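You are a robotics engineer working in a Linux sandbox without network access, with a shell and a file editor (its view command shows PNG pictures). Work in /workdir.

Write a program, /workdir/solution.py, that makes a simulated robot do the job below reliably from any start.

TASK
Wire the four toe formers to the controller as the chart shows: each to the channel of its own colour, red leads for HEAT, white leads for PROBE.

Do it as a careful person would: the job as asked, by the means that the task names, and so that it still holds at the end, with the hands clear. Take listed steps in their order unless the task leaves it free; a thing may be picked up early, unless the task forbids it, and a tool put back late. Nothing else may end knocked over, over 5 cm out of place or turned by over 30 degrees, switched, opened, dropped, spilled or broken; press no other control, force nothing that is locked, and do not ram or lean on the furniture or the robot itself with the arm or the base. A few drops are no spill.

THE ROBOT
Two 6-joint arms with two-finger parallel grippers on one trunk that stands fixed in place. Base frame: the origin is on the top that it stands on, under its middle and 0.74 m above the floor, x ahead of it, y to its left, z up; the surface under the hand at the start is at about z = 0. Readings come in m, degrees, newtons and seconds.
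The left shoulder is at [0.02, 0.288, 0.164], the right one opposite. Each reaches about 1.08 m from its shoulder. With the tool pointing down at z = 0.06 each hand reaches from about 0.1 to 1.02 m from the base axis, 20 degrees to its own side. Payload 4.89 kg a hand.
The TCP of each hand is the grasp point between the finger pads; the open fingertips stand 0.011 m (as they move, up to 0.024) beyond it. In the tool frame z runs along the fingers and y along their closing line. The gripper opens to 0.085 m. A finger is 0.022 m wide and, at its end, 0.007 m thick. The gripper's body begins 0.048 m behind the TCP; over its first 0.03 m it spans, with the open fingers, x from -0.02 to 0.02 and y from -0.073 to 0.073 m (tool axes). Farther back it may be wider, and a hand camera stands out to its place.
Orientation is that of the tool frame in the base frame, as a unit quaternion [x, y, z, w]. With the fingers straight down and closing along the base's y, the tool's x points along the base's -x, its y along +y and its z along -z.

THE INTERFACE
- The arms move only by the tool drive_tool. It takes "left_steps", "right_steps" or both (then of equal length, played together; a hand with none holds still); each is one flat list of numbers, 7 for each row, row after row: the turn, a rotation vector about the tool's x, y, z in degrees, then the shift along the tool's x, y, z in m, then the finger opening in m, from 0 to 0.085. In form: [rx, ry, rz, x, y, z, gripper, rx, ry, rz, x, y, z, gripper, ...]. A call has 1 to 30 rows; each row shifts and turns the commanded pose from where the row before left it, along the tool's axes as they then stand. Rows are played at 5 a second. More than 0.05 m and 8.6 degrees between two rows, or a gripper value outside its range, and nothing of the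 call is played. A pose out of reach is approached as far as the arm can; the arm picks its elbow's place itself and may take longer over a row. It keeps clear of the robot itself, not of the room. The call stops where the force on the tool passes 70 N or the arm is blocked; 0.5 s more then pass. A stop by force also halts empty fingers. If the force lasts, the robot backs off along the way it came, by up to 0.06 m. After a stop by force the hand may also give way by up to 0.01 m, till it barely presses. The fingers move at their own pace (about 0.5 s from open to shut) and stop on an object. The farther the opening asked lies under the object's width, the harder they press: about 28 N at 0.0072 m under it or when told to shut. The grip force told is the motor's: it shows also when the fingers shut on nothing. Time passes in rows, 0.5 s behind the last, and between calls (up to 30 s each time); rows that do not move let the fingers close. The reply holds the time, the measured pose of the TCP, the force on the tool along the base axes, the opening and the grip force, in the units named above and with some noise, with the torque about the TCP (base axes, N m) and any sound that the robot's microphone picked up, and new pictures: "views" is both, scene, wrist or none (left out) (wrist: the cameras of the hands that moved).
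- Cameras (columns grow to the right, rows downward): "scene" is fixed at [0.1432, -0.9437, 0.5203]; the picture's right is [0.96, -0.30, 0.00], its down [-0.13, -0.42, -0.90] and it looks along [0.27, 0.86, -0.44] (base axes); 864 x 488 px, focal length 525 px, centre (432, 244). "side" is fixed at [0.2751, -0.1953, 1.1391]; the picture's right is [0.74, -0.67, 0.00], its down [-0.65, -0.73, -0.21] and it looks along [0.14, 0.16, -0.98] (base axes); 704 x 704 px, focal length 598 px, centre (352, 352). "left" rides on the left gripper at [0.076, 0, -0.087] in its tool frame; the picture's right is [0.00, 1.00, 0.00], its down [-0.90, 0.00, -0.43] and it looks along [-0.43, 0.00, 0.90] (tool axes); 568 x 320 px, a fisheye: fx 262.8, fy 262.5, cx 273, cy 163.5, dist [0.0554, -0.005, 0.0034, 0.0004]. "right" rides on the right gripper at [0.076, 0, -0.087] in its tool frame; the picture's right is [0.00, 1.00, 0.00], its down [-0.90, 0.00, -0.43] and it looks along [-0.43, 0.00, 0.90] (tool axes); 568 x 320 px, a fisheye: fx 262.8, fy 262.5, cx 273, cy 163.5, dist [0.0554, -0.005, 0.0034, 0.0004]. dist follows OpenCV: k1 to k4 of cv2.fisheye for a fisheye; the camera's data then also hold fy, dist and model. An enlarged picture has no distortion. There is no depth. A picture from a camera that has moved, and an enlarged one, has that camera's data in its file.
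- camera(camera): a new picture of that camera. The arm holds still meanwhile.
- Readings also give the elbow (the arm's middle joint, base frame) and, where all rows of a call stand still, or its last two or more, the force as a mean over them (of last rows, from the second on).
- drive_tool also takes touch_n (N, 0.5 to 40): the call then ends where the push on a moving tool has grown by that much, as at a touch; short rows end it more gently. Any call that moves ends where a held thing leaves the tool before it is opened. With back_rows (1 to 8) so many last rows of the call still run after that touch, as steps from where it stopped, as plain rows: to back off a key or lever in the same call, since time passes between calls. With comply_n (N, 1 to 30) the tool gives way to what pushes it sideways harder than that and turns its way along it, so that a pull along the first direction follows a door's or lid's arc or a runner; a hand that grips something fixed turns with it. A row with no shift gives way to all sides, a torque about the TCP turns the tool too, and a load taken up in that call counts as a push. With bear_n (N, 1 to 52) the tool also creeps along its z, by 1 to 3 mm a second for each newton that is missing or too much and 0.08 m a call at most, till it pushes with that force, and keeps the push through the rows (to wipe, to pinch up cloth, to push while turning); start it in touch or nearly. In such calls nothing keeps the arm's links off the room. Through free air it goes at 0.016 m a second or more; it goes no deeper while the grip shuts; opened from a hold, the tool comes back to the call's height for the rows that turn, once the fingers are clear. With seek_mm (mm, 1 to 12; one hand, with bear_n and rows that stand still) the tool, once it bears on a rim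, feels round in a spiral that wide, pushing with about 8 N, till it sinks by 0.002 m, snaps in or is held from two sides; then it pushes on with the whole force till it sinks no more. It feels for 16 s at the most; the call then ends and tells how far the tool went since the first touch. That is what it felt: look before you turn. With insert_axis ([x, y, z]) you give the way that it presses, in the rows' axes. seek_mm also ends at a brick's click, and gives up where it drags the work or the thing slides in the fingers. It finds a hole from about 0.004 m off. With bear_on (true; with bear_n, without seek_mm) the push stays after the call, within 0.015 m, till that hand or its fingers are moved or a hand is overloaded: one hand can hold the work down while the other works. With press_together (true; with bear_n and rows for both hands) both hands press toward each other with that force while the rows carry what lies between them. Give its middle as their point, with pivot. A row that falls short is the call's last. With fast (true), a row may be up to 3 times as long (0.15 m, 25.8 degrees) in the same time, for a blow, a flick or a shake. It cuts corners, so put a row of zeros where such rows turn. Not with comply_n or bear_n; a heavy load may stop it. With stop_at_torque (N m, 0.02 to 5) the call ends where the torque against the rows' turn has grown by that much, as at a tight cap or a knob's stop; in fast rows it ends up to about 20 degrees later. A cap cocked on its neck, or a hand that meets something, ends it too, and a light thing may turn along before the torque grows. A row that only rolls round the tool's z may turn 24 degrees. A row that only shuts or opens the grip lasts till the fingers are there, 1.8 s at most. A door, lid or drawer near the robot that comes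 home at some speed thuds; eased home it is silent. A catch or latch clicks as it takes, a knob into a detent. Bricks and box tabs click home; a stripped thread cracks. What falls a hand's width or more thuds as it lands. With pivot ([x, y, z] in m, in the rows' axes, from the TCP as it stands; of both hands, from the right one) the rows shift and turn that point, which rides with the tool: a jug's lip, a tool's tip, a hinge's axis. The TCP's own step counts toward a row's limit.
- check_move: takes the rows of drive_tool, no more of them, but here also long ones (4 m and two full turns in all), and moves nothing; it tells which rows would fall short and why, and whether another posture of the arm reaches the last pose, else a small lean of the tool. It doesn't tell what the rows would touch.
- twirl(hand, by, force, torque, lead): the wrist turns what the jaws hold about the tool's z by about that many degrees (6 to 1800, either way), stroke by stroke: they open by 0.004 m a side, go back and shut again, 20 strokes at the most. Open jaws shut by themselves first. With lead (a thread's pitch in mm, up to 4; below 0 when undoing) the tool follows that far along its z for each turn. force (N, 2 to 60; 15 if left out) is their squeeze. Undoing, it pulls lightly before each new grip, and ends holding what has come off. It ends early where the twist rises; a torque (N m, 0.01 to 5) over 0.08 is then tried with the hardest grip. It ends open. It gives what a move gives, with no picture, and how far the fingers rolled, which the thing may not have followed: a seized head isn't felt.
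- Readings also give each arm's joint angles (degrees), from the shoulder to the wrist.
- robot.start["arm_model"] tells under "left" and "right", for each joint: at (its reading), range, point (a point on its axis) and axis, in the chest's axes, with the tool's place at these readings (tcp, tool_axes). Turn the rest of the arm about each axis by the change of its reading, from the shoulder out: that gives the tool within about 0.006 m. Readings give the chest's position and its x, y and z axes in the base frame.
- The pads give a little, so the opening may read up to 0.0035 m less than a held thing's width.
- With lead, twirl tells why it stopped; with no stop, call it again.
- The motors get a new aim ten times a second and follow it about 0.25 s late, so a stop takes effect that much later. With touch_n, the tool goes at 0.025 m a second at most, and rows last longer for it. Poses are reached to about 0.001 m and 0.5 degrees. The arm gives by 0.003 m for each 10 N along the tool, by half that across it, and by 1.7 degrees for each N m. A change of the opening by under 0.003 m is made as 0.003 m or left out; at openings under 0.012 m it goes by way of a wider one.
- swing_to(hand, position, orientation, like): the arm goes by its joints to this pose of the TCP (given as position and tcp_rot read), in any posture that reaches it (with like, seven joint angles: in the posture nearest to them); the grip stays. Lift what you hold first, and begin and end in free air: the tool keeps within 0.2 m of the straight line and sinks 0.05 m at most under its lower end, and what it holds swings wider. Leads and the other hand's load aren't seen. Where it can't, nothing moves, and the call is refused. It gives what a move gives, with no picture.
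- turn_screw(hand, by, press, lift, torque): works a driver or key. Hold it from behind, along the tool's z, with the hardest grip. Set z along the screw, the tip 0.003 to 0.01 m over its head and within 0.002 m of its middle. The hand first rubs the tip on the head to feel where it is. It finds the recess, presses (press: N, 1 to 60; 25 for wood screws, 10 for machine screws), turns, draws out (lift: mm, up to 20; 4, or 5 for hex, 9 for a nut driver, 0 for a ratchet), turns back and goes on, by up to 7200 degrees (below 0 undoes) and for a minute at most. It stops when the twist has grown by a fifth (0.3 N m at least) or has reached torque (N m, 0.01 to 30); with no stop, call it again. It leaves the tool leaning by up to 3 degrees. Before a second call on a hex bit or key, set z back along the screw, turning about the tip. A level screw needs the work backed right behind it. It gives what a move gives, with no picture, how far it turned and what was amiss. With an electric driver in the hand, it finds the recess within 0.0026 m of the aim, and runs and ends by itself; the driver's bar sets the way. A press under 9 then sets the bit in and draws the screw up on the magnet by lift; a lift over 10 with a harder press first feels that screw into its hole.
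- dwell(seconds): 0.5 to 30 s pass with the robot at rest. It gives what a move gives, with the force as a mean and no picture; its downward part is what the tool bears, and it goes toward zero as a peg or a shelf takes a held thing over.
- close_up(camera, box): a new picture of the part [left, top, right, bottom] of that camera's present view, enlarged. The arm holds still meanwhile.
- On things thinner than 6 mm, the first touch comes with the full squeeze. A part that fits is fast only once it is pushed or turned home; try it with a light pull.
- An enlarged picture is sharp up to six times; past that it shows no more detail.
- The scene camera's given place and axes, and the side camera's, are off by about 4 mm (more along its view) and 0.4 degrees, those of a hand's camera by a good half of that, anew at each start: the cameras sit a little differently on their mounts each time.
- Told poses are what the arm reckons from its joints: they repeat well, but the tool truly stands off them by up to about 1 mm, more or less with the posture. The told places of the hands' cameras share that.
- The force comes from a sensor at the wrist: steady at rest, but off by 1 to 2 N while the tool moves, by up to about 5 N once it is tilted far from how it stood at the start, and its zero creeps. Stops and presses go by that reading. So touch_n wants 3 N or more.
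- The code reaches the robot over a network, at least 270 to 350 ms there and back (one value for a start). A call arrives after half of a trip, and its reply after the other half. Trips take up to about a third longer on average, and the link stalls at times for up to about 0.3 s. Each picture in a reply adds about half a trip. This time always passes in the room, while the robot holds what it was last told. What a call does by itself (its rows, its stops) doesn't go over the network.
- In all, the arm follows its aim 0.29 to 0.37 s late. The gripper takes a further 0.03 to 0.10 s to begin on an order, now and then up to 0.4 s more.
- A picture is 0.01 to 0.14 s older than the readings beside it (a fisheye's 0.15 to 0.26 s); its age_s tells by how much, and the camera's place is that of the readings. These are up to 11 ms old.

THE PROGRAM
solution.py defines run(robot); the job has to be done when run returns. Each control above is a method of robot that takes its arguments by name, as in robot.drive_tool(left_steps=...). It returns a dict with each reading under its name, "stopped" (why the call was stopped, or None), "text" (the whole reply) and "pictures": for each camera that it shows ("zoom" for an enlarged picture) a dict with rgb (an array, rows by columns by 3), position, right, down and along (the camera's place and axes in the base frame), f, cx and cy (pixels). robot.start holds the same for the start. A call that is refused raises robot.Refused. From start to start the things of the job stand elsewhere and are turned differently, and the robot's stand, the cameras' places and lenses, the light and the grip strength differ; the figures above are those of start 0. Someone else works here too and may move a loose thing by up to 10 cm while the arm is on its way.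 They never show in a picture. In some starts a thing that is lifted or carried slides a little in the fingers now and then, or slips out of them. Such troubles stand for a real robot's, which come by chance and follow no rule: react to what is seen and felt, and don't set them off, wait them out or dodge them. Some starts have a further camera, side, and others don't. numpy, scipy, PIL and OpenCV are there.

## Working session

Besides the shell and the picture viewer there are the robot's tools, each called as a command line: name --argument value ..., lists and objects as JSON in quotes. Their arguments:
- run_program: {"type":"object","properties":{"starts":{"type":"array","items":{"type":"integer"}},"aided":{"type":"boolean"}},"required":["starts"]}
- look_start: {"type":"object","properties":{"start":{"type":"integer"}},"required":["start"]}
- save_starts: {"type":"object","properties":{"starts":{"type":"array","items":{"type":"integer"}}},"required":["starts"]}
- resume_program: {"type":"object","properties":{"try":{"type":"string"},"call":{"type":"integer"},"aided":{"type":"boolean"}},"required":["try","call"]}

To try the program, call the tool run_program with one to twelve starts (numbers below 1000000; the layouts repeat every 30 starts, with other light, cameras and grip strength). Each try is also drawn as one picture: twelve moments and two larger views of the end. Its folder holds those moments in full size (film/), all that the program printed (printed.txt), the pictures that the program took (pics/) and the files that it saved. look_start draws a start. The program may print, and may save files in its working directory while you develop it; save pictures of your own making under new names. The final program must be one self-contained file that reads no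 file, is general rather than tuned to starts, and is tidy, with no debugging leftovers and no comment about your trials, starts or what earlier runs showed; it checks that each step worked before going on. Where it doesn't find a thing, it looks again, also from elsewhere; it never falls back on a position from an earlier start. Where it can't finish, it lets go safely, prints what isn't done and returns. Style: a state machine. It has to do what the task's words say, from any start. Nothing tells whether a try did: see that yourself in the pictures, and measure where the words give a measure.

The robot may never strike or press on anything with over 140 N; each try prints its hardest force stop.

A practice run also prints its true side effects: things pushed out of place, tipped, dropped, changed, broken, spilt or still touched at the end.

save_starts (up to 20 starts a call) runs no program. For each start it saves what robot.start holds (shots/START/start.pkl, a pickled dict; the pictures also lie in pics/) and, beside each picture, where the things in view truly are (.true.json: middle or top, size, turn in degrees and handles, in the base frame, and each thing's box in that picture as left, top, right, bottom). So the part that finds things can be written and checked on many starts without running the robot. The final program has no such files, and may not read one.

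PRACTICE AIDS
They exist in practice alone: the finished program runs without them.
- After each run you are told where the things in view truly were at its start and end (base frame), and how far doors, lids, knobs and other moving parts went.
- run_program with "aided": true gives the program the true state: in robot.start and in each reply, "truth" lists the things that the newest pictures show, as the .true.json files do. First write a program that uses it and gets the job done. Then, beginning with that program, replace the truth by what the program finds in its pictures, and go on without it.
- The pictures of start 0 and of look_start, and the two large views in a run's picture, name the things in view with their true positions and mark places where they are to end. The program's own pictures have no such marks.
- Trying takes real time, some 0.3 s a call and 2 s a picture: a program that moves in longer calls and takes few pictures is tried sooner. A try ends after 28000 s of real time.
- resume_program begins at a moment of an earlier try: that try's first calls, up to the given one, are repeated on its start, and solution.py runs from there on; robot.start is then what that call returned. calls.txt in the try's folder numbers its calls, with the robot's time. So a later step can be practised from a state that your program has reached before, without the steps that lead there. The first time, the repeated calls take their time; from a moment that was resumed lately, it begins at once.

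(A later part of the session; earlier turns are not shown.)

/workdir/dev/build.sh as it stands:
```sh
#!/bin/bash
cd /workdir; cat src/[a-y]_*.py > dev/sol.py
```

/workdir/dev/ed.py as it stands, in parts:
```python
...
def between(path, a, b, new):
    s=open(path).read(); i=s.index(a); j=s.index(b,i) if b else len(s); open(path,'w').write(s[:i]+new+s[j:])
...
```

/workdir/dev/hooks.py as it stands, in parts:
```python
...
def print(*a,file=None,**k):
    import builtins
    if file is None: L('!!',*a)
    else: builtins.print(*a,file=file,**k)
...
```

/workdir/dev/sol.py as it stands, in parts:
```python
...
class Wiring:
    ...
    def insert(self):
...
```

```bash
cd /workdir; cat src/e_bench.py src/d_panel.py src/c_calib.py
```

```text
# ---------------------------------------------------------------- plugs and leads

@dataclass(eq=False)
class Plug:
    """A plug as seen from above: the middle of its body and where its pin points."""
    kind: str
    centre: np.ndarray
    yaw: float
    score: float = 1.0
    cable: np.ndarray = None    # its cable's run from the tail on, where that has been traced
    mate: "Plug" = None         # the plug at the other end

    def at(self, along, across=0.0):
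        ahead, left = heading_axes(self.yaw)
        return self.centre + np.multiply.outer(along, ahead) + np.multiply.outer(across, left)

    @property
    def tail(self):
        return self.at(-BODY_LENGTH / 2 - BOOT_LENGTH)

    def local(self, points):
        """How far points lie ahead of the middle, and how far to its left."""
        ahead, left = heading_axes(self.yaw)
        return (points - self.centre) @ ahead, (points - self.centre) @ left

    @property
    def curl(self):
        """The angle through which its cable turns to the left; the left plug of a lead has about 180."""
        run = np.diff(self.cable[::4], axis=0)
        return wrap(np.diff(np.degrees(np.arctan2(run[:, 1], run[:, 0])))).sum()

    def outline(self, cable=0.0):
        """Points on top of the body, the pin, the boot and so much of the cable."""
        body = lattice(span(-0.013, 0.013, 0.0026), [-0.006, 0, 0.006])
        slim = np.concatenate([span(-0.024 - cable, -0.016, 0.004), span(0.016, 0.014 + PIN_LENGTH[self.kind], 0.004)])
        return np.concatenate([self.at(*body.T) + PLUG_TOP / 2 * UP, self.at(slim) + 0.003 * UP])


def other_kind(kind):
    return KINDS[1 - KINDS.index(kind)]


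class Bench:
    """A part of the bench seen from one place: maps of how red and how white each spot of it is."""

    def __init__(self, pictures, low, high, step, row):
        self.low, self.step, self.eye = np.array(low[:2]), step, pictures[0].position
        xs, ys = (np.arange(low[i], high[i], step) for i in (0, 1))
        self.grid = lattice(xs, ys, [PLUG_TOP / 2]).reshape(len(xs), len(ys), 3)
        self.maps = {kind: np.zeros(self.grid.shape[:2], np.float32) for kind in KINDS}
        self.seen = np.zeros(self.grid.shape[:2], bool)
        open_bench = ~row.hides(self.grid, self.eye)
        for picture in pictures:
            rgb, inside = picture.warp(self.grid)
            inside &= open_bench
            if not inside.any():
                continue
            red, white, on_bench = self.colours(blur(rgb, 0.6), inside)
            fresh = on_bench & ~self.seen
            self.maps["red"][fresh], self.maps["white"][fresh] = red[fresh], white[fresh]
            self.seen |= fresh
        edge = np.ones((int(0.002 / step) | 1,) * 2)
        self.hidden = {kind: np.minimum(cv2.dilate(self.maps[other_kind(kind)], edge), 1 - self.maps[kind]) for kind in KINDS}

    def colours(self, rgb, inside):
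        """How red and how much paler than the bench round about each spot is, and which spots show the bench."""
        def local_median(image):
            small = cv2.resize(image, None, fx=self.step / 0.002, fy=self.step / 0.002, interpolation=cv2.INTER_AREA)
            level = cv2.medianBlur(np.clip(small, 1, 250).astype(np.uint8), 35).astype(np.float32)
            return cv2.resize(blur(level, 3.0), image.shape[::-1])

        red, pale = redness(rgb), rgb.min(-1)
        usual = np.median(pale[inside])
        level = local_median(np.where(inside & (red < 0.1), pale, usual))
        reach = int(0.04 / self.step) | 1
        off_bench = cv2.dilate((level < 0.6 * usual).astype(np.uint8), np.ones((reach, reach))) > 0
        level = local_median(np.where(inside & (pale > 0.92 * level), pale, level))
        full = np.minimum(0.2, 0.6 * np.log(259 / level))
        return red, np.clip((np.log(pale / level) / full - 0.25) / 0.75, 0, 1), inside & ~off_bench

    def value(self, image, points):
        uv = (points[..., 1::-1] - self.low[::-1]) / self.step
        return map_coordinates(image, [uv[..., 1], uv[..., 0]], order=1, mode="constant")

    def flatten(self, point):
        """Where a raised point appears in the maps."""
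        return self.eye + (point - self.eye) * (self.eye[2] - PLUG_TOP / 2) / (self.eye[2] - point[..., 2:])

    def plug_score(self, kind, poses):
        """How well a plug's outline fits at each (x, y, yaw); a cable of the other colour may hide a part of it."""
        turn = np.radians(poses[:, 2:])
        ahead, left = np.hstack([np.cos(turn), np.sin(turn)]), np.hstack([-np.sin(turn), np.cos(turn)])
        slant = (poses[:, :2] - self.eye[:2]) / self.eye[2]
        flanks = 0.4 * PLUG_TOP * np.abs(np.column_stack([(slant * ahead).sum(1), (slant * left).sum(1)]))

        def part(along, across, outside=False, maps=self.maps):
            local = lattice(along, across) / 1000
            local = local + (outside or kind == "red") * np.sign(local) * flanks[:, None]
            points = poses[:, None, :2] + local[..., :1] * ahead[:, None] + local[..., 1:] * left[:, None]
            return self.value(maps[kind], points).mean(1)

        body_spots = [-12.5, -8, -4, 0, 4, 8, 12.5], [-5.5, -2, 2, 5.5]
        boot_spots = [-16, -19, -22], [-1.5, 0, 1.5]
        hidden = part(*body_spots, maps=self.hidden)
        body = part(*body_spots) / np.maximum(1 - hidden, 0.45) - 0.3 * hidden
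        boot = part(*boot_spots) + 0.4 * part(*boot_spots, maps=self.hidden)
        sides = part([-12, -6, 0, 6, 12], [-8.5, 8.5], True)
        ends = (part([15.5], [-6, -4, 4, 6], True) + part([-16, -18], [-6.5, 6.5], True)) / 2
        pin = part([17, 20, 23], [-1.5, 0, 1.5], True)
        return 0.8 * body + 0.2 * boot - 0.3 * sides - 0.3 * ends - 0.1 * pin

    def fit_plug(self, kind, poses):
        """The plug that fits best at or next to one of the poses."""
        near = poses[np.argmax(self.plug_score(kind, poses))] + lattice(*[span(-0.002, 0.002, 0.0004)] * 2, span(-9, 9, 1.5))
        fit = self.plug_score(kind, near)
        x, y, yaw = near[fit > fit.max() - 0.02].mean(0)
        return Plug(kind, np.array([x, y, PLUG_TOP / 2]), wrap(yaw), float(fit.max()))

    def find_again(self, plug):
        """A plug near the place where it was seen before."""
        poses = [*plug.centre[:2], plug.yaw] + lattice(*[span(-0.008, 0.008, 0.001)] * 2, span(-20, 20, 5))
        return self.fit_plug(plug.kind, poses)

    def find_cable(self, place):
        """A place on a cable, given like a plug, shifted sideways onto the middle of the nearest cable of its colour."""
        shifts = span(-0.012, 0.012, 0.0005)
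        patch = place.at(*lattice(span(-0.008, 0.008, 0.002), span(-0.002, 0.002, 0.001)).T)
        fit = self.value(self.maps[place.kind], patch + shifts[:, None, None] * heading_axes(place.yaw)[1]).mean(1)
        return Plug(place.kind, place.at(0.0, shifts[np.argmax(fit - 20 * np.abs(shifts))]), place.yaw)

    def find_plugs(self, kind):
        """The plugs of one colour that lie on the bench, the clearest first."""
        size = (int(0.009 / self.step) | 1,) * 2
        own, hidden = cv2.blur(self.maps[kind], size), cv2.blur(self.hidden[kind], size)
        stride = int(round(0.002 / self.step))
        spots = self.grid[::stride, ::stride][((own + hidden > 0.7) & (own > 0.2))[::stride, ::stride], :2]
        yaws = np.arange(-180.0, 180.0, 10.0)
        poses = np.column_stack([np.repeat(spots, len(yaws), 0), np.tile(yaws, len(spots))])
        scores = self.plug_score(kind, poses)
        plugs = []
        while len(poses) and scores.max() > 0.35:
            plug = self.fit_plug(kind, poses[[np.argmax(scores)]])
            if plug.score > 0.45:
                plugs.append(plug)
            along, across = plug.local(poses * [1, 1, 0])
            keep = (np.abs(along) > 0.024) | (np.abs(across) > 0.012)
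            poses, scores = poses[keep], scores[keep]
        return sorted(plugs, key=lambda plug: -plug.score)

    def trace(self, start, ends):
        """Follows the cable of one plug. For each end: the cost of reaching it, and the way there."""
        own = blur(self.maps[start.kind], 0.001 / self.step)
        other = blur(self.maps[other_kind(start.kind)], 0.001 / self.step)
        toll = np.clip(1 - own / 0.75, 0, 1) * np.where(self.seen, 1 - 0.8 * np.clip(2 * other, 0, 1), 0.5)
        stride, turns = 0.004, np.radians([0, -3, 3, -7, 7, -12, 12, -18, 18, -26, 26, -40, 40])
        tails = np.array([end.tail[:2] for end in ends])
        facing = np.radians([end.yaw for end in ends])
        paths, cost, open_way = start.tail[None, None, :2], np.zeros(1), None
        angle = np.radians([start.yaw + 180.0])
        best = [(np.inf, None)] * len(ends)
        for count in range(1, int((CABLE_LENGTH + 0.04) / stride)):
            parent = np.repeat(np.arange(len(cost)), len(turns))
            bend = np.tile(turns, len(cost))
            angle = angle[parent] + bend
            place = paths[parent, -1] + stride * np.column_stack([np.cos(angle), np.sin(angle)])
            cost = cost[parent] + 1.0 - self.value(1 - toll, place) + 2.5 * bend ** 2
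            order = np.argsort(cost)
            cells = np.column_stack([place / 0.002, angle % (2 * np.pi) / 0.2]).astype(int)[order]
            first = np.unique(cells @ [1 << 20, 1 << 8, 1], return_index=True)[1]
            keep = order[np.sort(first)[:300]]
            paths = np.concatenate([paths[parent[keep]], place[keep, None]], 1)
            angle, cost = angle[keep], cost[keep]
            if count * stride < CABLE_LENGTH:
                open_way = paths[0]
            miss = np.linalg.norm(paths[:, -1, None] - tails, axis=2)
            total = (cost[:, None] + (miss / 0.004) ** 2 + 4 * (1 - np.cos(angle[:, None] - facing))
                     + abs(count * stride - CABLE_LENGTH) / 0.008)
            for i, j in enumerate(total.argmin(0)):
                if total[j, i] < best[i][0]:
                    best[i] = (float(total[j, i]), paths[j])
        return best, open_way

    def clutter(self, plug):
        """A map of everything but the given plug and the start of its cable."""
        along, across = plug.local(self.grid)
        slant = (plug.centre - self.eye) / self.eye[2]
        extra = 0.002 + PLUG_TOP / 2 * np.abs(np.array(heading_axes(plug.yaw)) @ slant)
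        body = (np.abs(along) < BODY_LENGTH / 2 + extra[0]) & (np.abs(across) < BODY_WIDTH / 2 + extra[1])
        ends = (np.abs(along) < 0.03) & (np.abs(across) < np.where(along < 0, 0.004, 0.002) + extra[1])
        red = np.where((body | ends) & (plug.kind == "red"), 0, self.maps["red"])
        white = np.where((body & (plug.kind == "white")) | (ends & ~body), 0, self.maps["white"])
        return np.maximum(red, white) > 0.5

    def area(self, mask, place, back, front, half_width):
        """The area in square mm that a mask covers within a box round a plug, or round a place given like one."""
        along, across = place.local(self.grid[mask])
        return np.sum((back < along) & (along < front) & (np.abs(across) < half_width)) * (self.step * 1000) ** 2

    def crowding(self, clutter, place, along, opening):
        """The area that clutter covers between and under the fingers of a grasp."""
        return self.area(clutter, place, along - PAD_HALF_WIDTH - 0.003, along + PAD_HALF_WIDTH + 0.003, opening / 2 + 0.005)

    def bare_spots(self, pose):
        """Places near a pose where the shut fingers can come down on no cable, the best first."""
        ahead, left = heading_axes(pose.yaw)
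        shifts = lattice(*[span(-0.036, 0.036, 0.003)] * 2)
        footprint = lattice(span(-0.014, 0.014, 0.002), span(-0.010, 0.010, 0.002))
        points = pose.tip + (shifts[:, None] + footprint) @ np.array([ahead, left])
        covered = self.value(np.maximum(*self.maps.values()), points).mean(1)
        cost = 0.5 * covered + np.linalg.norm(shifts, axis=1) + 0.5 * np.maximum(shifts[:, 0], 0)
        return pose.tip + shifts[np.argsort(cost)] @ np.array([ahead, left])

    def clearance(self, clutter):
        """A map of the distance to the nearest clutter or unseen spot."""
        return cv2.distanceTransform((self.seen & ~clutter).astype(np.uint8), cv2.DIST_L2, 3) * self.step

    def stroke(self, way, width):
        """A map of the band along a way."""
        band = np.zeros(self.seen.shape, np.uint8)
        pixels = ((way[:, 1::-1] - self.low[::-1]) / self.step).round().astype(np.int32)
        return cv2.polylines(band, [pixels], False, 1, int(width / self.step)) > 0

    def is_overlain(self, plug):
        """Whether a cable of the other colour lies on top of a plug's cable."""
        way = np.linspace(plug.cable[:-1], plug.cable[1:], 4).reshape(-1, 2)
        return self.value(self.maps[other_kind(plug.kind)] - self.maps[plug.kind], way).max() > 0.6

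    def shows_seated(self, plug):
        """Whether a plug's colour shows where it would sit in its socket."""
        points = plug.at(*lattice(span(-0.013, -0.005, 0.002), [-0.004, -0.002, 0, 0.002, 0.004]).T)
        return self.value(self.maps[plug.kind], self.flatten(points + 0.005 * UP)).mean() > 0.3


def side_by_side(a, b):
    return gap(a.centre, b.centre) < 0.06 and abs(wrap(a.yaw - b.yaw)) < 25


def pairings(items, costs):
    """All ways to pair off the items, with their costs; an item may stay single."""
    if not items:
        yield 0.0, []
        return
    first, rest = items[0], items[1:]
    for cost, pairs in pairings(rest, costs):
        yield cost + SINGLE_COST, pairs
    for other in rest:
        if costs[first, other] < 2 * SINGLE_COST:
            for cost, pairs in pairings([item for item in rest if item != other], costs):
                yield cost + costs[first, other], [(first, other)] + pairs


def find_mates(bench, plugs):
    """Pairs off plugs of one colour by their cables."""
    ends = list(enumerate(plugs))
    for i, plug in enumerate(plugs):
        twin = Plug(plug.kind, plug.centre, wrap(plug.yaw + 180.0))
        if bench.plug_score(plug.kind, np.array([[*plug.centre[:2], twin.yaw]]))[0] > plug.score - 0.18:
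            ends.append((i, twin))      # which end holds the cable is in doubt
    ways = {}
    for i, start in ends:
        found, start.cable = bench.trace(start, [end for _, end in ends])
        for (j, end), (cost, way) in zip(ends, found):
            if cost < ways.get((i, j), [UNTRACED_COST])[0]:
                ways[i, j], ways[j, i] = (cost, start.yaw, way), (cost, end.yaw, way[::-1])
    costs = {}
    for (i, a), (j, b) in itertools.combinations(enumerate(plugs), 2):
        doubt = max(0.0, 0.68 - a.score) + max(0.0, 0.68 - b.score)
        costs[i, j] = ways.get((i, j), [UNTRACED_COST])[0] - 5.0 * side_by_side(a, b) + 40.0 * doubt
    pairs = min(pairings(list(range(len(plugs))), costs), key=lambda option: option[0])[1]
    for i, j in pairs + [pair[::-1] for pair in pairs]:
        plugs[i].mate = plugs[j]
        if (i, j) in ways:
            _, plugs[i].yaw, plugs[i].cable = ways[i, j]


# ---------------------------------------------------------------- sockets

@dataclass(eq=False)
class Port:
    """The HEAT and PROBE sockets of one former or one channel."""
    sockets: dict
    colour: np.ndarray
    seen_from: float

    @property
    def middle(self):
        return (self.sockets["red"] + self.sockets["white"]) / 2


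def circle(radius):
    """Points round the origin on a face that looks at the robot."""
    angle = np.radians(np.arange(0, 360, 30))
    return radius * np.column_stack([0 * angle, np.cos(angle), np.sin(angle)])


def find_hole(picture, guess, kind, reach):
    """The middle of a socket's hole near a guess, and how much darker than its rim it is."""
    places = guess + lattice(*[span(-reach, reach, 0.0002)] * 2, [0])
    light = np.log(picture.rgb[..., 0])
    rim, hole = (sample(light, picture.project(places[:, None] + circle(HOLE_RADIUS[kind] + step))).mean(1)
                 for step in (0.0008, -0.0008))
    return places[np.argmax(rim - hole)], float(np.max(rim - hole))


def find_ports(picture):
    """The pairs of a red and a white socket in view: their sockets and the colour round them."""
    eye = picture.position
    half = np.array([0, SOCKET_PITCH / 2, 0])
    places = lattice(span(eye[0] + 0.08, eye[0] + 0.40, 0.001), span(eye[1] - 0.26, eye[1] + 0.26, 0.001),
                     [SOCKET_HEIGHT])
    red, pale = redness(picture.rgb), np.log(picture.rgb.min(-1))
    places = places[sample(red, picture.project(places + half + [0, 0.0065, 0])) > 0.5]

    def ring(image, offset, radius):
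        return sample(image, picture.project(places[:, None] + offset + circle(radius)))

    red_ring = np.sort(ring(red, half, 0.0065), 1)[:, :6].mean(1) - ring(red, half, 0.013).mean(1)
    white_ring = np.sort(ring(pale, -half, 0.006), 1)[:, :6].mean(1)
    surround = np.maximum(ring(pale, -half, 0.0005).mean(1), np.median(ring(pale, -half, 0.0125), 1))
    score = np.minimum(red_ring, white_ring - surround)

    ports = []
    while len(places) and score.max() > 0.3:
        middle = places[np.argmax(score)]
        sockets = {kind: find_hole(picture, middle + side * half, kind, 0.003)[0] for kind, side in zip(KINDS, (1, -1))}
        spots = middle + lattice([0], span(-0.002, 0.002, 0.001), span(-0.006, 0.006, 0.002))
        paint = picture.warp(spots[None])[0][0].mean(0)
        white = picture.warp((sockets["white"] + circle(0.006))[None])[0][0].mean(0)
        if picture.warp((middle + circle(0.026))[None])[1].all():
            ports.append(Port(sockets, paint / white / np.linalg.norm(paint / white), gap(middle, eye)))
        keep = np.linalg.norm(places - middle, axis=1) > 0.035
        places, score = places[keep], score[keep]
    return ports


class Row:
    """The controller and the formers, which stand side by side with their sockets towards the robot."""

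    def __init__(self, ports):
        self.ports = ports
        places = np.array([port.middle for port in ports])
        self.middle = places.mean(0)
        slope = np.polyfit(places[:, 1], places[:, 0], 1)[0]
        self.yaw = yaw_of([1.0, -slope])
        self.ahead, self.left = heading_axes(self.yaw)
        self.half_width = np.abs(self.across(places)).max() + 0.04

    def depth(self, points):
        return (points - self.middle) @ self.ahead

    def across(self, points):
        return (points - self.middle) @ self.left

    def point(self, depth, across, z):
        return at_height(self.middle, z) + np.multiply.outer(depth, self.ahead) + np.multiply.outer(across, self.left)

    def height(self, points):
        """How high the housings stand at these places."""
        depth, across = self.depth(points), np.abs(self.across(points))
        within = (depth > -0.002) & (across < self.half_width)
        return within * np.where(across < 0.135, 0.102, np.where(depth > 0.025, 0.175, 0.072))

    def hides(self, points, eye):
        """Whether the housings stand between an eye and points on the bench."""
        sight = (eye - points) / (eye[2] - points[..., 2:])
        return np.any([self.height(points + sight * z) > z for z in (0.0, 0.03, 0.065, 0.095)], axis=0)

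    def roof(self):
        """Points on top of the housings."""
        local = lattice(span(0.002, 0.11, 0.006), span(0.001 - self.half_width, self.half_width - 0.001, 0.006))
        points = self.middle + local @ np.array([self.ahead, self.left])
        points[:, 2] = self.height(points)
        return points


def merge_ports(ports):
    """Keeps each port once, as seen from nearest."""
    kept = []
    for port in sorted(ports, key=lambda port: port.seen_from):
        if all(gap(port.middle, other.middle) > 0.03 for other in kept):
            kept.append(port)
    return kept


def pair_by_colour(ports):
    """The ports in twos of one colour, or None unless each has just one such partner."""
    pairs = [(a, b) for a, b in itertools.combinations(ports, 2) if np.linalg.norm(a.colour - b.colour) < 0.1]
    return pairs if len(pairs) == FORMERS and len(set(itertools.chain(*pairs))) == 2 * FORMERS else None


# ---------------------------------------------------------------- hand camera

def pad_edges(opening):
    """Points on the outline of the finger pads (tool frame), and for each a step to its brighter side."""
    inner, outer = opening / 2 - 0.0002, opening / 2 + PAD_THICKNESS
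    back, tip, root = PAD_HALF_WIDTH, PAD_REACH, PAD_REACH - PAD_LENGTH
    edges = [((back - 0.0016, inner + 0.001, tip - 0.0005), (back - 0.0016, outer - 0.001, tip - 0.0005), (1, 0, 1)),
             ((-back, inner, tip - 0.008), (-back, inner, root + 0.003), (0, -1, 0)),
             ((-0.006, inner, tip), (0.006, inner, tip), (0, -1, 0)),
             ((back, inner + 0.003, root), (back, outer - 0.001, root), (0, 0, 1))]
    points, steps = [], []
    for (start, end, step), side in itertools.product(edges, (1, -1)):
        points.append(np.linspace(start, end, 8) * [1, side, 1])
        steps.append(np.tile(np.array(step) * [1, side, 1], (8, 1)))
    return np.concatenate(points), np.concatenate(steps) * 0.0003


def camera_offset(picture, position, rotation, opening):
    """How far the camera truly sits from its told place (tool frame), judged by the finger pads."""
    points, steps = pad_edges(opening)
    light = np.log(picture.rgb.mean(-1))

    def contrast(image, offsets):
        def level(where):
            seen = rotation.apply((where[None] - offsets[:, None]).reshape(-1, 3)) + position
            return sample(image, picture.project(seen)).reshape(len(offsets), -1)
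        return np.clip(level(points + steps) - level(points - steps), -0.1, 0.5).mean(1)

    coarse = lattice(*[span(-0.008, 0.008, 0.0005)] * 3)
    best = coarse[np.argmax(contrast(blur(light, 3.0), coarse))]
    fine = best + lattice(*[span(-0.0012, 0.0012, 0.0001)] * 3)
    score = contrast(blur(light, 1.2), fine)
    return fine[np.argmax(score)], float(score.max())
```

```bash
cd /workdir; cat dev/hooks.py dev/replay.py dev/sh.py dev/sum.sh dev/lg.sh dev/mk.sh dev/ed.py; for s in 1 4 7; do ls runs/017_start$s/state_* | tr '\n' ' '; echo; done
```

```text
# ======== development hooks
import pickle, base64, time as _time
np.set_printoptions(precision=1, suppress=True, linewidth=200)
RESUME=None; ONE_SIDE=False; MAXCALLS=700
class Proxy:
    def __init__(s,robot): s._r=robot; s.n=0; s.t=0; s.start=robot.start; s.Refused=robot.Refused
    def __getattr__(s,k):
        f=getattr(s._r,k)
        def g(**a):
            s.n+=1; r=f(**a); s.t=r.get('time',s.t)
            if k=='drive_tool':
                h='left' if 'left_steps' in a else 'right'
                p=np.array(r[h+'_position'])+Rotation.from_quat(r[h+'_tcp_rot']).apply([0,0,PAD_REACH])
                L('   #%d %s n%d %s tip%s F%s w%.1f'%(s.n,h[0],len(a[h+'_steps'])//7,','.join(x[:5] for x in a if x not in('views',h+'_steps','insert_axis','bear_n')),p*1e3,np.array(r[h+'_contact_force']),r[h+'_grip_width']*1e3),(r['stopped'] or '').split('): ')[-1].split(';')[0][:70],*[l.split(': ')[-1] for l in r['text'].split('\n') if l.startswith('heard') or 'went since' in l])
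            if k=='check_move' and 'short' in r['text']: L('   #%d check'%s.n,r['text'][:110])
            return r
        return g
def L(*a):
    with open('log.txt','a') as f: print(*a,file=f)
def print(*a,file=None,**k):
    import builtins
    if file is None: L('!!',*a)
    else: builtins.print(*a,file=file,**k)
def describe(W):
    S=W.step; ad=lambda p:'(%.0f,%.0f)'%(W.side*W.row.across(p)*1e3,-W.row.depth(p)*1e3)
    return ' '.join(['aside '+S.plug.kind if not S.link else S.link.name+(' 2nd' if S.tethered else ' 1st'),ad(S.plug.centre),'%d'%(W.side*S.plug.yaw),'%.2f'%S.plug.score,'curl %d'%(W.side*S.plug.curl),'mate '+ad(S.plug.mate.centre) if S.plug.mate else 'single','d%.1f'%W.difficulty(S.plug)])
def draw(B,W,plugs,name,ways=True):
    im=np.dstack([np.maximum(B.maps['red'],B.maps['white']),B.maps['white'],np.maximum(B.maps['white'],0.3*~B.seen)]); im=(im*200).astype(np.uint8).copy()
    px=lambda P:tuple(int(v) for v in ((np.array(P)[1::-1]-B.low[::-1])/B.step).round())
    for p in plugs:
        cv2.line(im,px(p.centre),px(p.at(0.025)),(0,255,0),1)
        if p.score<0.72: cv2.putText(im,'%.2f'%p.score,px(p.at(0.04,-0.015)),0,0.4,(0,255,255))
        if ways and p.mate: cv2.polylines(im,[np.array([px(q) for q in p.cable])],False,(0,120,255),1)
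    if W.step and ways: cv2.circle(im,px(W.step.plug.centre),20,(255,255,0))
    cv2.imwrite(name,im[...,::-1])
_cv=Wiring.close_view
def close_view(self,p,y):
    self._close=_cv(self,p,y); return self._close
Wiring.close_view=close_view
def run(robot):
    P=Proxy(robot)
    state=State.CALIBRATE
    if RESUME:
        d=min([pickle.loads(base64.b64decode(r)) for r in RESUME],key=lambda d:sum(np.linalg.norm(d['arms'][s]['position']-robot.start[h+'_position']) for s,h in((1,'left'),(-1,'right'))))
        P.n=d['n']; P.start={**d['start'],**{k:v for k,v in robot.start.items() if k not in('pictures','arm_model')}}
        for l in d['links']: l['postponed']=False
        d['w']['fruitless_looks']=d['w']['setbacks']=0
        W=Wiring(P); state=State.SURVEY
        for s in (1,-1): W.arms[s].__dict__.update(d['arms'][s])
        W.row=Row.__new__(Row); W.row.__dict__.update(d['row'])
        W.links=[Link(**{**l,'sockets':[Socket(**x) for x in l['sockets']]}) for l in d['links']]
        W.__dict__.update(d['w'])
    else: W=Wiring(P)
    st={k:v for k,v in P.start.items() if k!='pictures'}; st['pictures']={h:{**P.start['pictures'][h],'rgb':np.zeros((320,568,0))} for h in('left','right')}
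    t0=W.turn; nstart=P.n
    t00=_time.process_time()
    while state is not None:
        if state is State.SURVEY:
            pickle.dump(dict(n=P.n,start=st,arms={s:{k:v for k,v in a.__dict__.items() if k in('position','rotation','opening','eye','eye_axes','eye_error')} for s,a in W.arms.items()},
              row={k:v for k,v in W.row.__dict__.items() if k!='ports'},links=[{**{k:v for k,v in l.__dict__.items() if k!='loop'},'sockets':[x.__dict__ for x in l.sockets]} for l in W.links],
              w={k:W.__dict__[k] for k in SAVED}),open('state_%03d.pkl'%P.n,'wb'))
        L('%s #%d t%.0f'%(state.name,P.n,P.t)); n0=P.n; old=state
        state=getattr(W,state.name.lower())()
        if old is State.VERIFY and ONE_SIDE and state is State.SURVEY and W.turn>t0: state=None
        if P.n>nstart+MAXCALLS: state=None
        if old is State.CHOOSE:
            draw(W.bench,W,W.loose,'b_%03d.png'%n0)
            if state is State.INSPECT: L('  ->',describe(W))
        if old is State.VERIFY and W.bench: draw(W.bench,W,[],'b_%03dv.png'%n0,False)
        if old is State.INSPECT and state is not State.PINCH:
            draw(W._close,W,[W.step.plug],'c_%03d.png'%n0,False)
            if state is State.TAKE: L('  grasp',W.step.plug.centre[:2]*1e3,round(W.step.plug.yaw),'along %.0f'%(W.step.plug.local(W.grasp.pose.tip)[0]*1e3),W.grasp.opening,W.grasp.pose.tilt,'z%.1f'%(W.grasp.pose.tip[2]*1e3),'entry' if W.grasp.entry else '',np.array(W.step.plug.local(W.grasp.entry.tip))*1e3 if W.grasp.entry else '','%.2f'%W.step.plug.score)
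    L('END filled',sum(s.filled for s in W.sockets()),'t%.0f'%P.t,'cpu %.0f'%(_time.process_time()-t00))
SAVED=('turn','setbacks','laid_aside','fruitless_looks','troubles')
"""replay.py [-d] RUN:START[:n1,n2]  offline survey+choose on saved pictures; -d draws to v/a.png"""
import sys,os,re,glob,pickle,time; sys.path.insert(0,'/workdir/dev'); os.chdir('/workdir')
src=open('dev/sol.py').read()+open('dev/hooks.py').read(); exec(src)
import builtins, util
L=lambda *a:None
def zooms(d):
    calls=[int(re.match(r'\s*(\d+)',l).group(1)) for l in open(d+'/calls.txt') if 'close_up' in l]
    zs=sorted(glob.glob(d+'/pics/*_zoom.png'),key=lambda f:int(os.path.basename(f).split('_')[0]))
    return dict(zip(calls[len(calls)-len(zs):],zs))
def restore(d,n):
    D=pickle.load(open(d+'/state_%03d.pkl'%n,'rb'))
    class R: start=D['start']
    W=Wiring(R)
    for s in (1,-1): W.arms[s].__dict__.update(D['arms'][s])
    W.row=Row.__new__(Row); W.row.__dict__.update(D['row'])
    W.links=[Link(**{**{k:v for k,v in l.items() if k!='setbacks'},'sockets':[Socket(**x) for x in l['sockets']]}) for l in D['links']]
    W.__dict__.update(D['w'] if 'turn' in D['w'] else dict(turn=1 if D['w']['side']==1 else 0)); Z=zooms(d)
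    def pic(c,yaw=0): return Picture(util.load(Z[c][:-4]),tool_rotation(yaw).apply(W.arm.eye_error))
    def vb(*a):
        cs=sorted(c for c in Z if c>n)[:2]; pics=[pic(c) for c in cs]; eye=pics[0].position*[1,1,0]
        W.bench=Bench(pics, eye - [0.22, 0.40, 0], eye + [0.31, 0.40, 0], 0.001, W.row)
    W.view_bench=vb; W.pic=pic; W.Z=Z
    return W
if __name__=='__main__':
    a=sys.argv[1:]; dr=a[0]=='-d'; a=a[dr:]; ims=[]
    for spec in a:
        run,st,*ns=spec.split(':'); d=f'runs/{run}_start{st}'
        ns=[int(x) for x in ns[0].split(',')] if ns else sorted(int(f[-7:-4]) for f in glob.glob(d+'/state_*'))
        for n in ns:
            W=restore(d,n); t=time.time()
            if W.survey() is not State.CHOOSE: continue
            W.choose(); S=W.step
            builtins.print(st,n,'%.1fs'%(time.time()-t),len(W.loose),'plugs',len(W.leads_in_the_way()),'in way',[round(p.score,2) for p in W.loose if p.score<0.75],describe(W) if S else '')
            if dr:
                draw(W.bench,W,W.loose,'v/t.png'); im=cv2.resize(cv2.imread('v/t.png')[40:480,100:700],None,fx=.68,fy=.68,interpolation=cv2.INTER_AREA); cv2.putText(im,f'{st}:{n}',(4,290),0,0.55,(0,255,255),1); ims.append(im)
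    if dr:
        ims+=[ims[0]*0]*(-len(ims)%4); cv2.imwrite('v/a.png',np.vstack([np.hstack(ims[i:i+4]) for i in range(0,len(ims),4)]))
"""sh.py [-c cols] [-s size] RUN:START:item ...   item = z<call> (zoom at/after call), b<call>, c<call>, f (film)"""
import sys, glob, re, os; sys.path.insert(0,'/workdir/dev')
import cv2, numpy as np
a=sys.argv[1:]; cols=4; size=420
while a[0].startswith('-'):
    if a[0]=='-c': cols=int(a[1])
    if a[0]=='-s': size=int(a[1])
    a=a[2:]
ims=[]
for spec in a:
    run,st,items=spec.split(':'); d=f'/workdir/runs/{run}_start{st}'
    calls=[int(re.match(r'\s*(\d+)',l).group(1)) for l in open(d+'/calls.txt') if 'close_up' in l]
    zs=sorted(glob.glob(d+'/pics/*_zoom.png'),key=lambda f:int(os.path.basename(f).split('_')[0])); calls=calls[len(calls)-len(zs):]
    for it in items.split(','):
        n=int(it[1:])
        if it[0]=='z': k=next(i for i,c in enumerate(calls) if c>=n); f=zs[k]; it='z%d'%calls[k]
        else: f=min(glob.glob(d+f'/{it[0]}_*.png'),key=lambda f:abs(int(re.findall(r'_(\d+)v?\.png',f)[0])-n))
        im=cv2.imread(f)
        if it[0]=='b': im=im[40:510,20:780]
        s=size/im.shape[0]; im=cv2.resize(im,None,fx=s,fy=s,interpolation=cv2.INTER_AREA if s<1 else cv2.INTER_LINEAR)
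        cv2.putText(im,f'{st}:{it}',(4,size-8),0,0.55,(0,255,255),1); ims.append(im[:size])
rows=[np.hstack(ims[i:i+cols]) for i in range(0,len(ims),cols)]; W=max(r.shape[1] for r in rows)
if os.path.exists('/workdir/v/a.png'): os.remove('/workdir/v/a.png')
cv2.imwrite('/workdir/v/a.png',np.vstack([np.pad(r,((0,0),(0,W-r.shape[1]),(0,0))) for r in rows]))
#!/bin/bash
for d in $(ls -d /workdir/runs/$1_start* | sort -t t -k4 -n); do echo "== $(basename $d) $(tail -1 $d/log.txt | cut -c1-100) $(grep -c . $d/printed.txt)"; awk '/^[A-Z_]+ #/{st=$2} /^!!/{print "   ",st,$0}' $d/log.txt | cut -c1-100 | head -${2:-12}; done
#!/bin/bash
# lg.sh RUN START from to
awk -v a=$3 -v b=$4 '{ if (match($0,/#[0-9]+/)) n=substr($0,RSTART+1,RLENGTH-1)+0; if (n>=a && n<=b) print }' /workdir/runs/$1_start$2/log.txt | sed -E 's/row [0-9]+ \((left|right) hand\): //; s/it sank and bears again.*the comm//; s/the (left|right) tool went since the first touch://' | cut -c1-170
#!/bin/bash
# mk.sh [RUN:START:CALL ...]  -> solution.py with development hooks
cd /workdir; dev/build.sh; cat dev/sol.py dev/hooks.py > solution.py
if [ -n "$1" ]; then echo "ONE_SIDE=True; MAXCALLS=${MAXCALLS:-170}; RESUME=[" >> solution.py
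for a in "$@"; do IFS=: read r s c <<< "$a"; echo "'$(base64 -w0 runs/${r}_start$s/state_$(printf %03d $c).pkl)'," >> solution.py; done; echo "]" >> solution.py; fi
python3 -c "import solution"
def sub(path, old, new, count=1):
    s=open(path).read(); assert s.count(old)>=1, (path, old[:60]); open(path,'w').write(s.replace(old,new,count))
def between(path, a, b, new):
    s=open(path).read(); i=s.index(a); j=s.index(b,i) if b else len(s); open(path,'w').write(s[:i]+new+s[j:])
H,G,C,D,B,A,J=['/workdir/src/'+n+'.py' for n in('a_head','b_geom','c_calib','d_panel','e_bench','f_arm','h_job')]; P='/workdir/src/g_plan.py'; K='/workdir/dev/hooks.py'
runs/017_start1/state_014.pkl runs/017_start1/state_027.pkl runs/017_start1/state_041.pkl runs/017_start1/state_055.pkl runs/017_start1/state_071.pkl runs/017_start1/state_087.pkl runs/017_start1/state_103.pkl runs/017_start1/state_119.pkl runs/017_start1/state_135.pkl runs/017_start1/state_151.pkl runs/017_start1/state_167.pkl runs/017_start1/state_183.pkl runs/017_start1/state_199.pkl runs/017_start1/state_204.pkl runs/017_start1/state_217.pkl runs/017_start1/state_231.pkl runs/017_start1/state_247.pkl runs/017_start1/state_263.pkl runs/017_start1/state_279.pkl runs/017_start1/state_295.pkl runs/017_start1/state_311.pkl runs/017_start1/state_329.pkl runs/017_start1/state_345.pkl runs/017_start1/state_361.pkl runs/017_start1/state_377.pkl runs/017_start1/state_395.pkl 
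runs/017_start4/state_014.pkl runs/017_start4/state_027.pkl runs/017_start4/state_041.pkl runs/017_start4/state_060.pkl runs/017_start4/state_076.pkl runs/017_start4/state_092.pkl runs/017_start4/state_108.pkl runs/017_start4/state_128.pkl runs/017_start4/state_141.pkl runs/017_start4/state_158.pkl runs/017_start4/state_174.pkl runs/017_start4/state_192.pkl runs/017_start4/state_210.pkl runs/017_start4/state_225.pkl runs/017_start4/state_239.pkl runs/017_start4/state_253.pkl runs/017_start4/state_267.pkl runs/017_start4/state_281.pkl runs/017_start4/state_296.pkl runs/017_start4/state_312.pkl runs/017_start4/state_326.pkl runs/017_start4/state_340.pkl runs/017_start4/state_357.pkl runs/017_start4/state_373.pkl runs/017_start4/state_391.pkl runs/017_start4/state_407.pkl runs/017_start4/state_412.pkl runs/017_start4/state_425.pkl runs/017_start4/state_439.pkl runs/017_start4/state_453.pkl runs/017_start4/state_467.pkl runs/017_start4/state_483.pkl runs/017_start4/state_499.pkl runs/017_start4/state_515.pkl runs/017_start4/state_531.pkl runs/017_start4/state_549.pkl runs/017_start4/state_565.pkl runs/017_start4/state_581.pkl runs/017_start4/state_597.pkl runs/017_start4/state_613.pkl 
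runs/017_start7/state_014.pkl runs/017_start7/state_027.pkl runs/017_start7/state_043.pkl runs/017_start7/state_057.pkl runs/017_start7/state_073.pkl runs/017_start7/state_089.pkl runs/017_start7/state_110.pkl runs/017_start7/state_125.pkl runs/017_start7/state_143.pkl runs/017_start7/state_158.pkl runs/017_start7/state_174.pkl runs/017_start7/state_204.pkl runs/017_start7/state_224.pkl runs/017_start7/state_245.pkl runs/017_start7/state_261.pkl runs/017_start7/state_278.pkl runs/017_start7/state_294.pkl runs/017_start7/state_311.pkl runs/017_start7/state_328.pkl runs/017_start7/state_344.pkl runs/017_start7/state_361.pkl runs/017_start7/state_377.pkl runs/017_start7/state_393.pkl runs/017_start7/state_409.pkl runs/017_start7/state_414.pkl runs/017_start7/state_427.pkl runs/017_start7/state_441.pkl runs/017_start7/state_455.pkl runs/017_start7/state_471.pkl runs/017_start7/state_487.pkl runs/017_start7/state_503.pkl runs/017_start7/state_521.pkl runs/017_start7/state_538.pkl runs/017_start7/state_554.pkl runs/017_start7/state_558.pkl runs/017_start7/state_561.pkl runs/017_start7/state_564.pkl runs/017_start7/state_567.pkl runs/017_start7/state_570.pkl runs/017_start7/state_574.pkl runs/017_start7/state_578.pkl runs/017_start7/state_581.pkl runs/017_start7/state_584.pkl runs/017_start7/state_587.pkl runs/017_start7/state_590.pkl runs/017_start7/state_593.pkl 
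```

```bash
cd /workdir; python3 dev/replay.py 017:1:14,204 017:4:14,412 017:7:14,414 017:8:14 017:10:14 2>&1 | tail -20
cat > dev/unused.py <<'E'
import ast,re,sys
src=open('/workdir/dev/sol.py').read(); t=ast.parse(src)
names=set()
for n in ast.walk(t):
    if isinstance(n,(ast.FunctionDef,ast.ClassDef)): names.add(n.name)
    if isinstance(n,ast.Name) and isinstance(n.ctx,ast.Store): names.add(n.id)
    if isinstance(n,ast.Attribute) and isinstance(n.ctx,ast.Store): names.add(n.attr)
    if isinstance(n,ast.alias): names.add((n.asname or n.name).split('.')[0])
    if isinstance(n,ast.arg): names.add(n.arg)
print('once:',[n for n in sorted(names) if len(re.findall(r'\b'+n+r'\b',src))==1 and n.upper() not in src])
import builtins
loads={n.id for n in ast.walk(t) if isinstance(n,ast.Name) and isinstance(n.ctx,ast.Load)}
print('undefined:',[n for n in loads if n not in names and not hasattr(builtins,n)])
print('consts once:',[n for n in sorted(names) if n.isupper() and len(re.findall(r'\b'+n+r'\b',src))==1])
print('long lines:',sum(len(l)>130 for l in src.split('\n')), 'lines',src.count('\n'))
E
python3 dev/unused.py
```

```text
1 14 2.1s 11 plugs 3 in way [] aside white (55,102) 9 0.92 curl 180 mate (8,89) d0.1
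1 204 2.1s 9 plugs 3 in way [0.62] aside white (93,70) -4 0.98 curl 179 mate (45,73) d0.1
4 14 1.8s 11 plugs 4 in way [0.74, 0.73] aside white (-14,68) -5 0.92 curl 186 mate (-62,71) d0.0
4 412 1.9s 9 plugs 3 in way [] aside white (60,66) 0 0.99 curl 180 mate (11,64) d0.1
7 14 1.7s 11 plugs 4 in way [0.69] aside white (-23,115) -23 0.89 curl 185 mate (-68,132) d0.0
7 414 1.6s 6 plugs 3 in way [] aside red (162,116) 19 0.88 curl 180 mate (116,100) d0.2
8 14 1.4s 10 plugs 3 in way [] aside white (79,104) -17 0.94 curl 184 mate (33,117) d0.1
10 14 1.6s 10 plugs 3 in way [] aside white (53,110) -1 0.93 curl 184 mate (4,108) d0.1
once: ['on_plane']
undefined: []
consts once: []
long lines: 2 lines 1343
```

```bash
cd /workdir; python3 - <<'E'
import sys; sys.path.insert(0,'dev')
from ed import *
between(G,'    def on_plane','    def warp','')
E
grep -n on_plane dev/*.py | grep -v -E 'sol.py|solution_014' | head; dev/mk.sh
```

```text
(no output)
```

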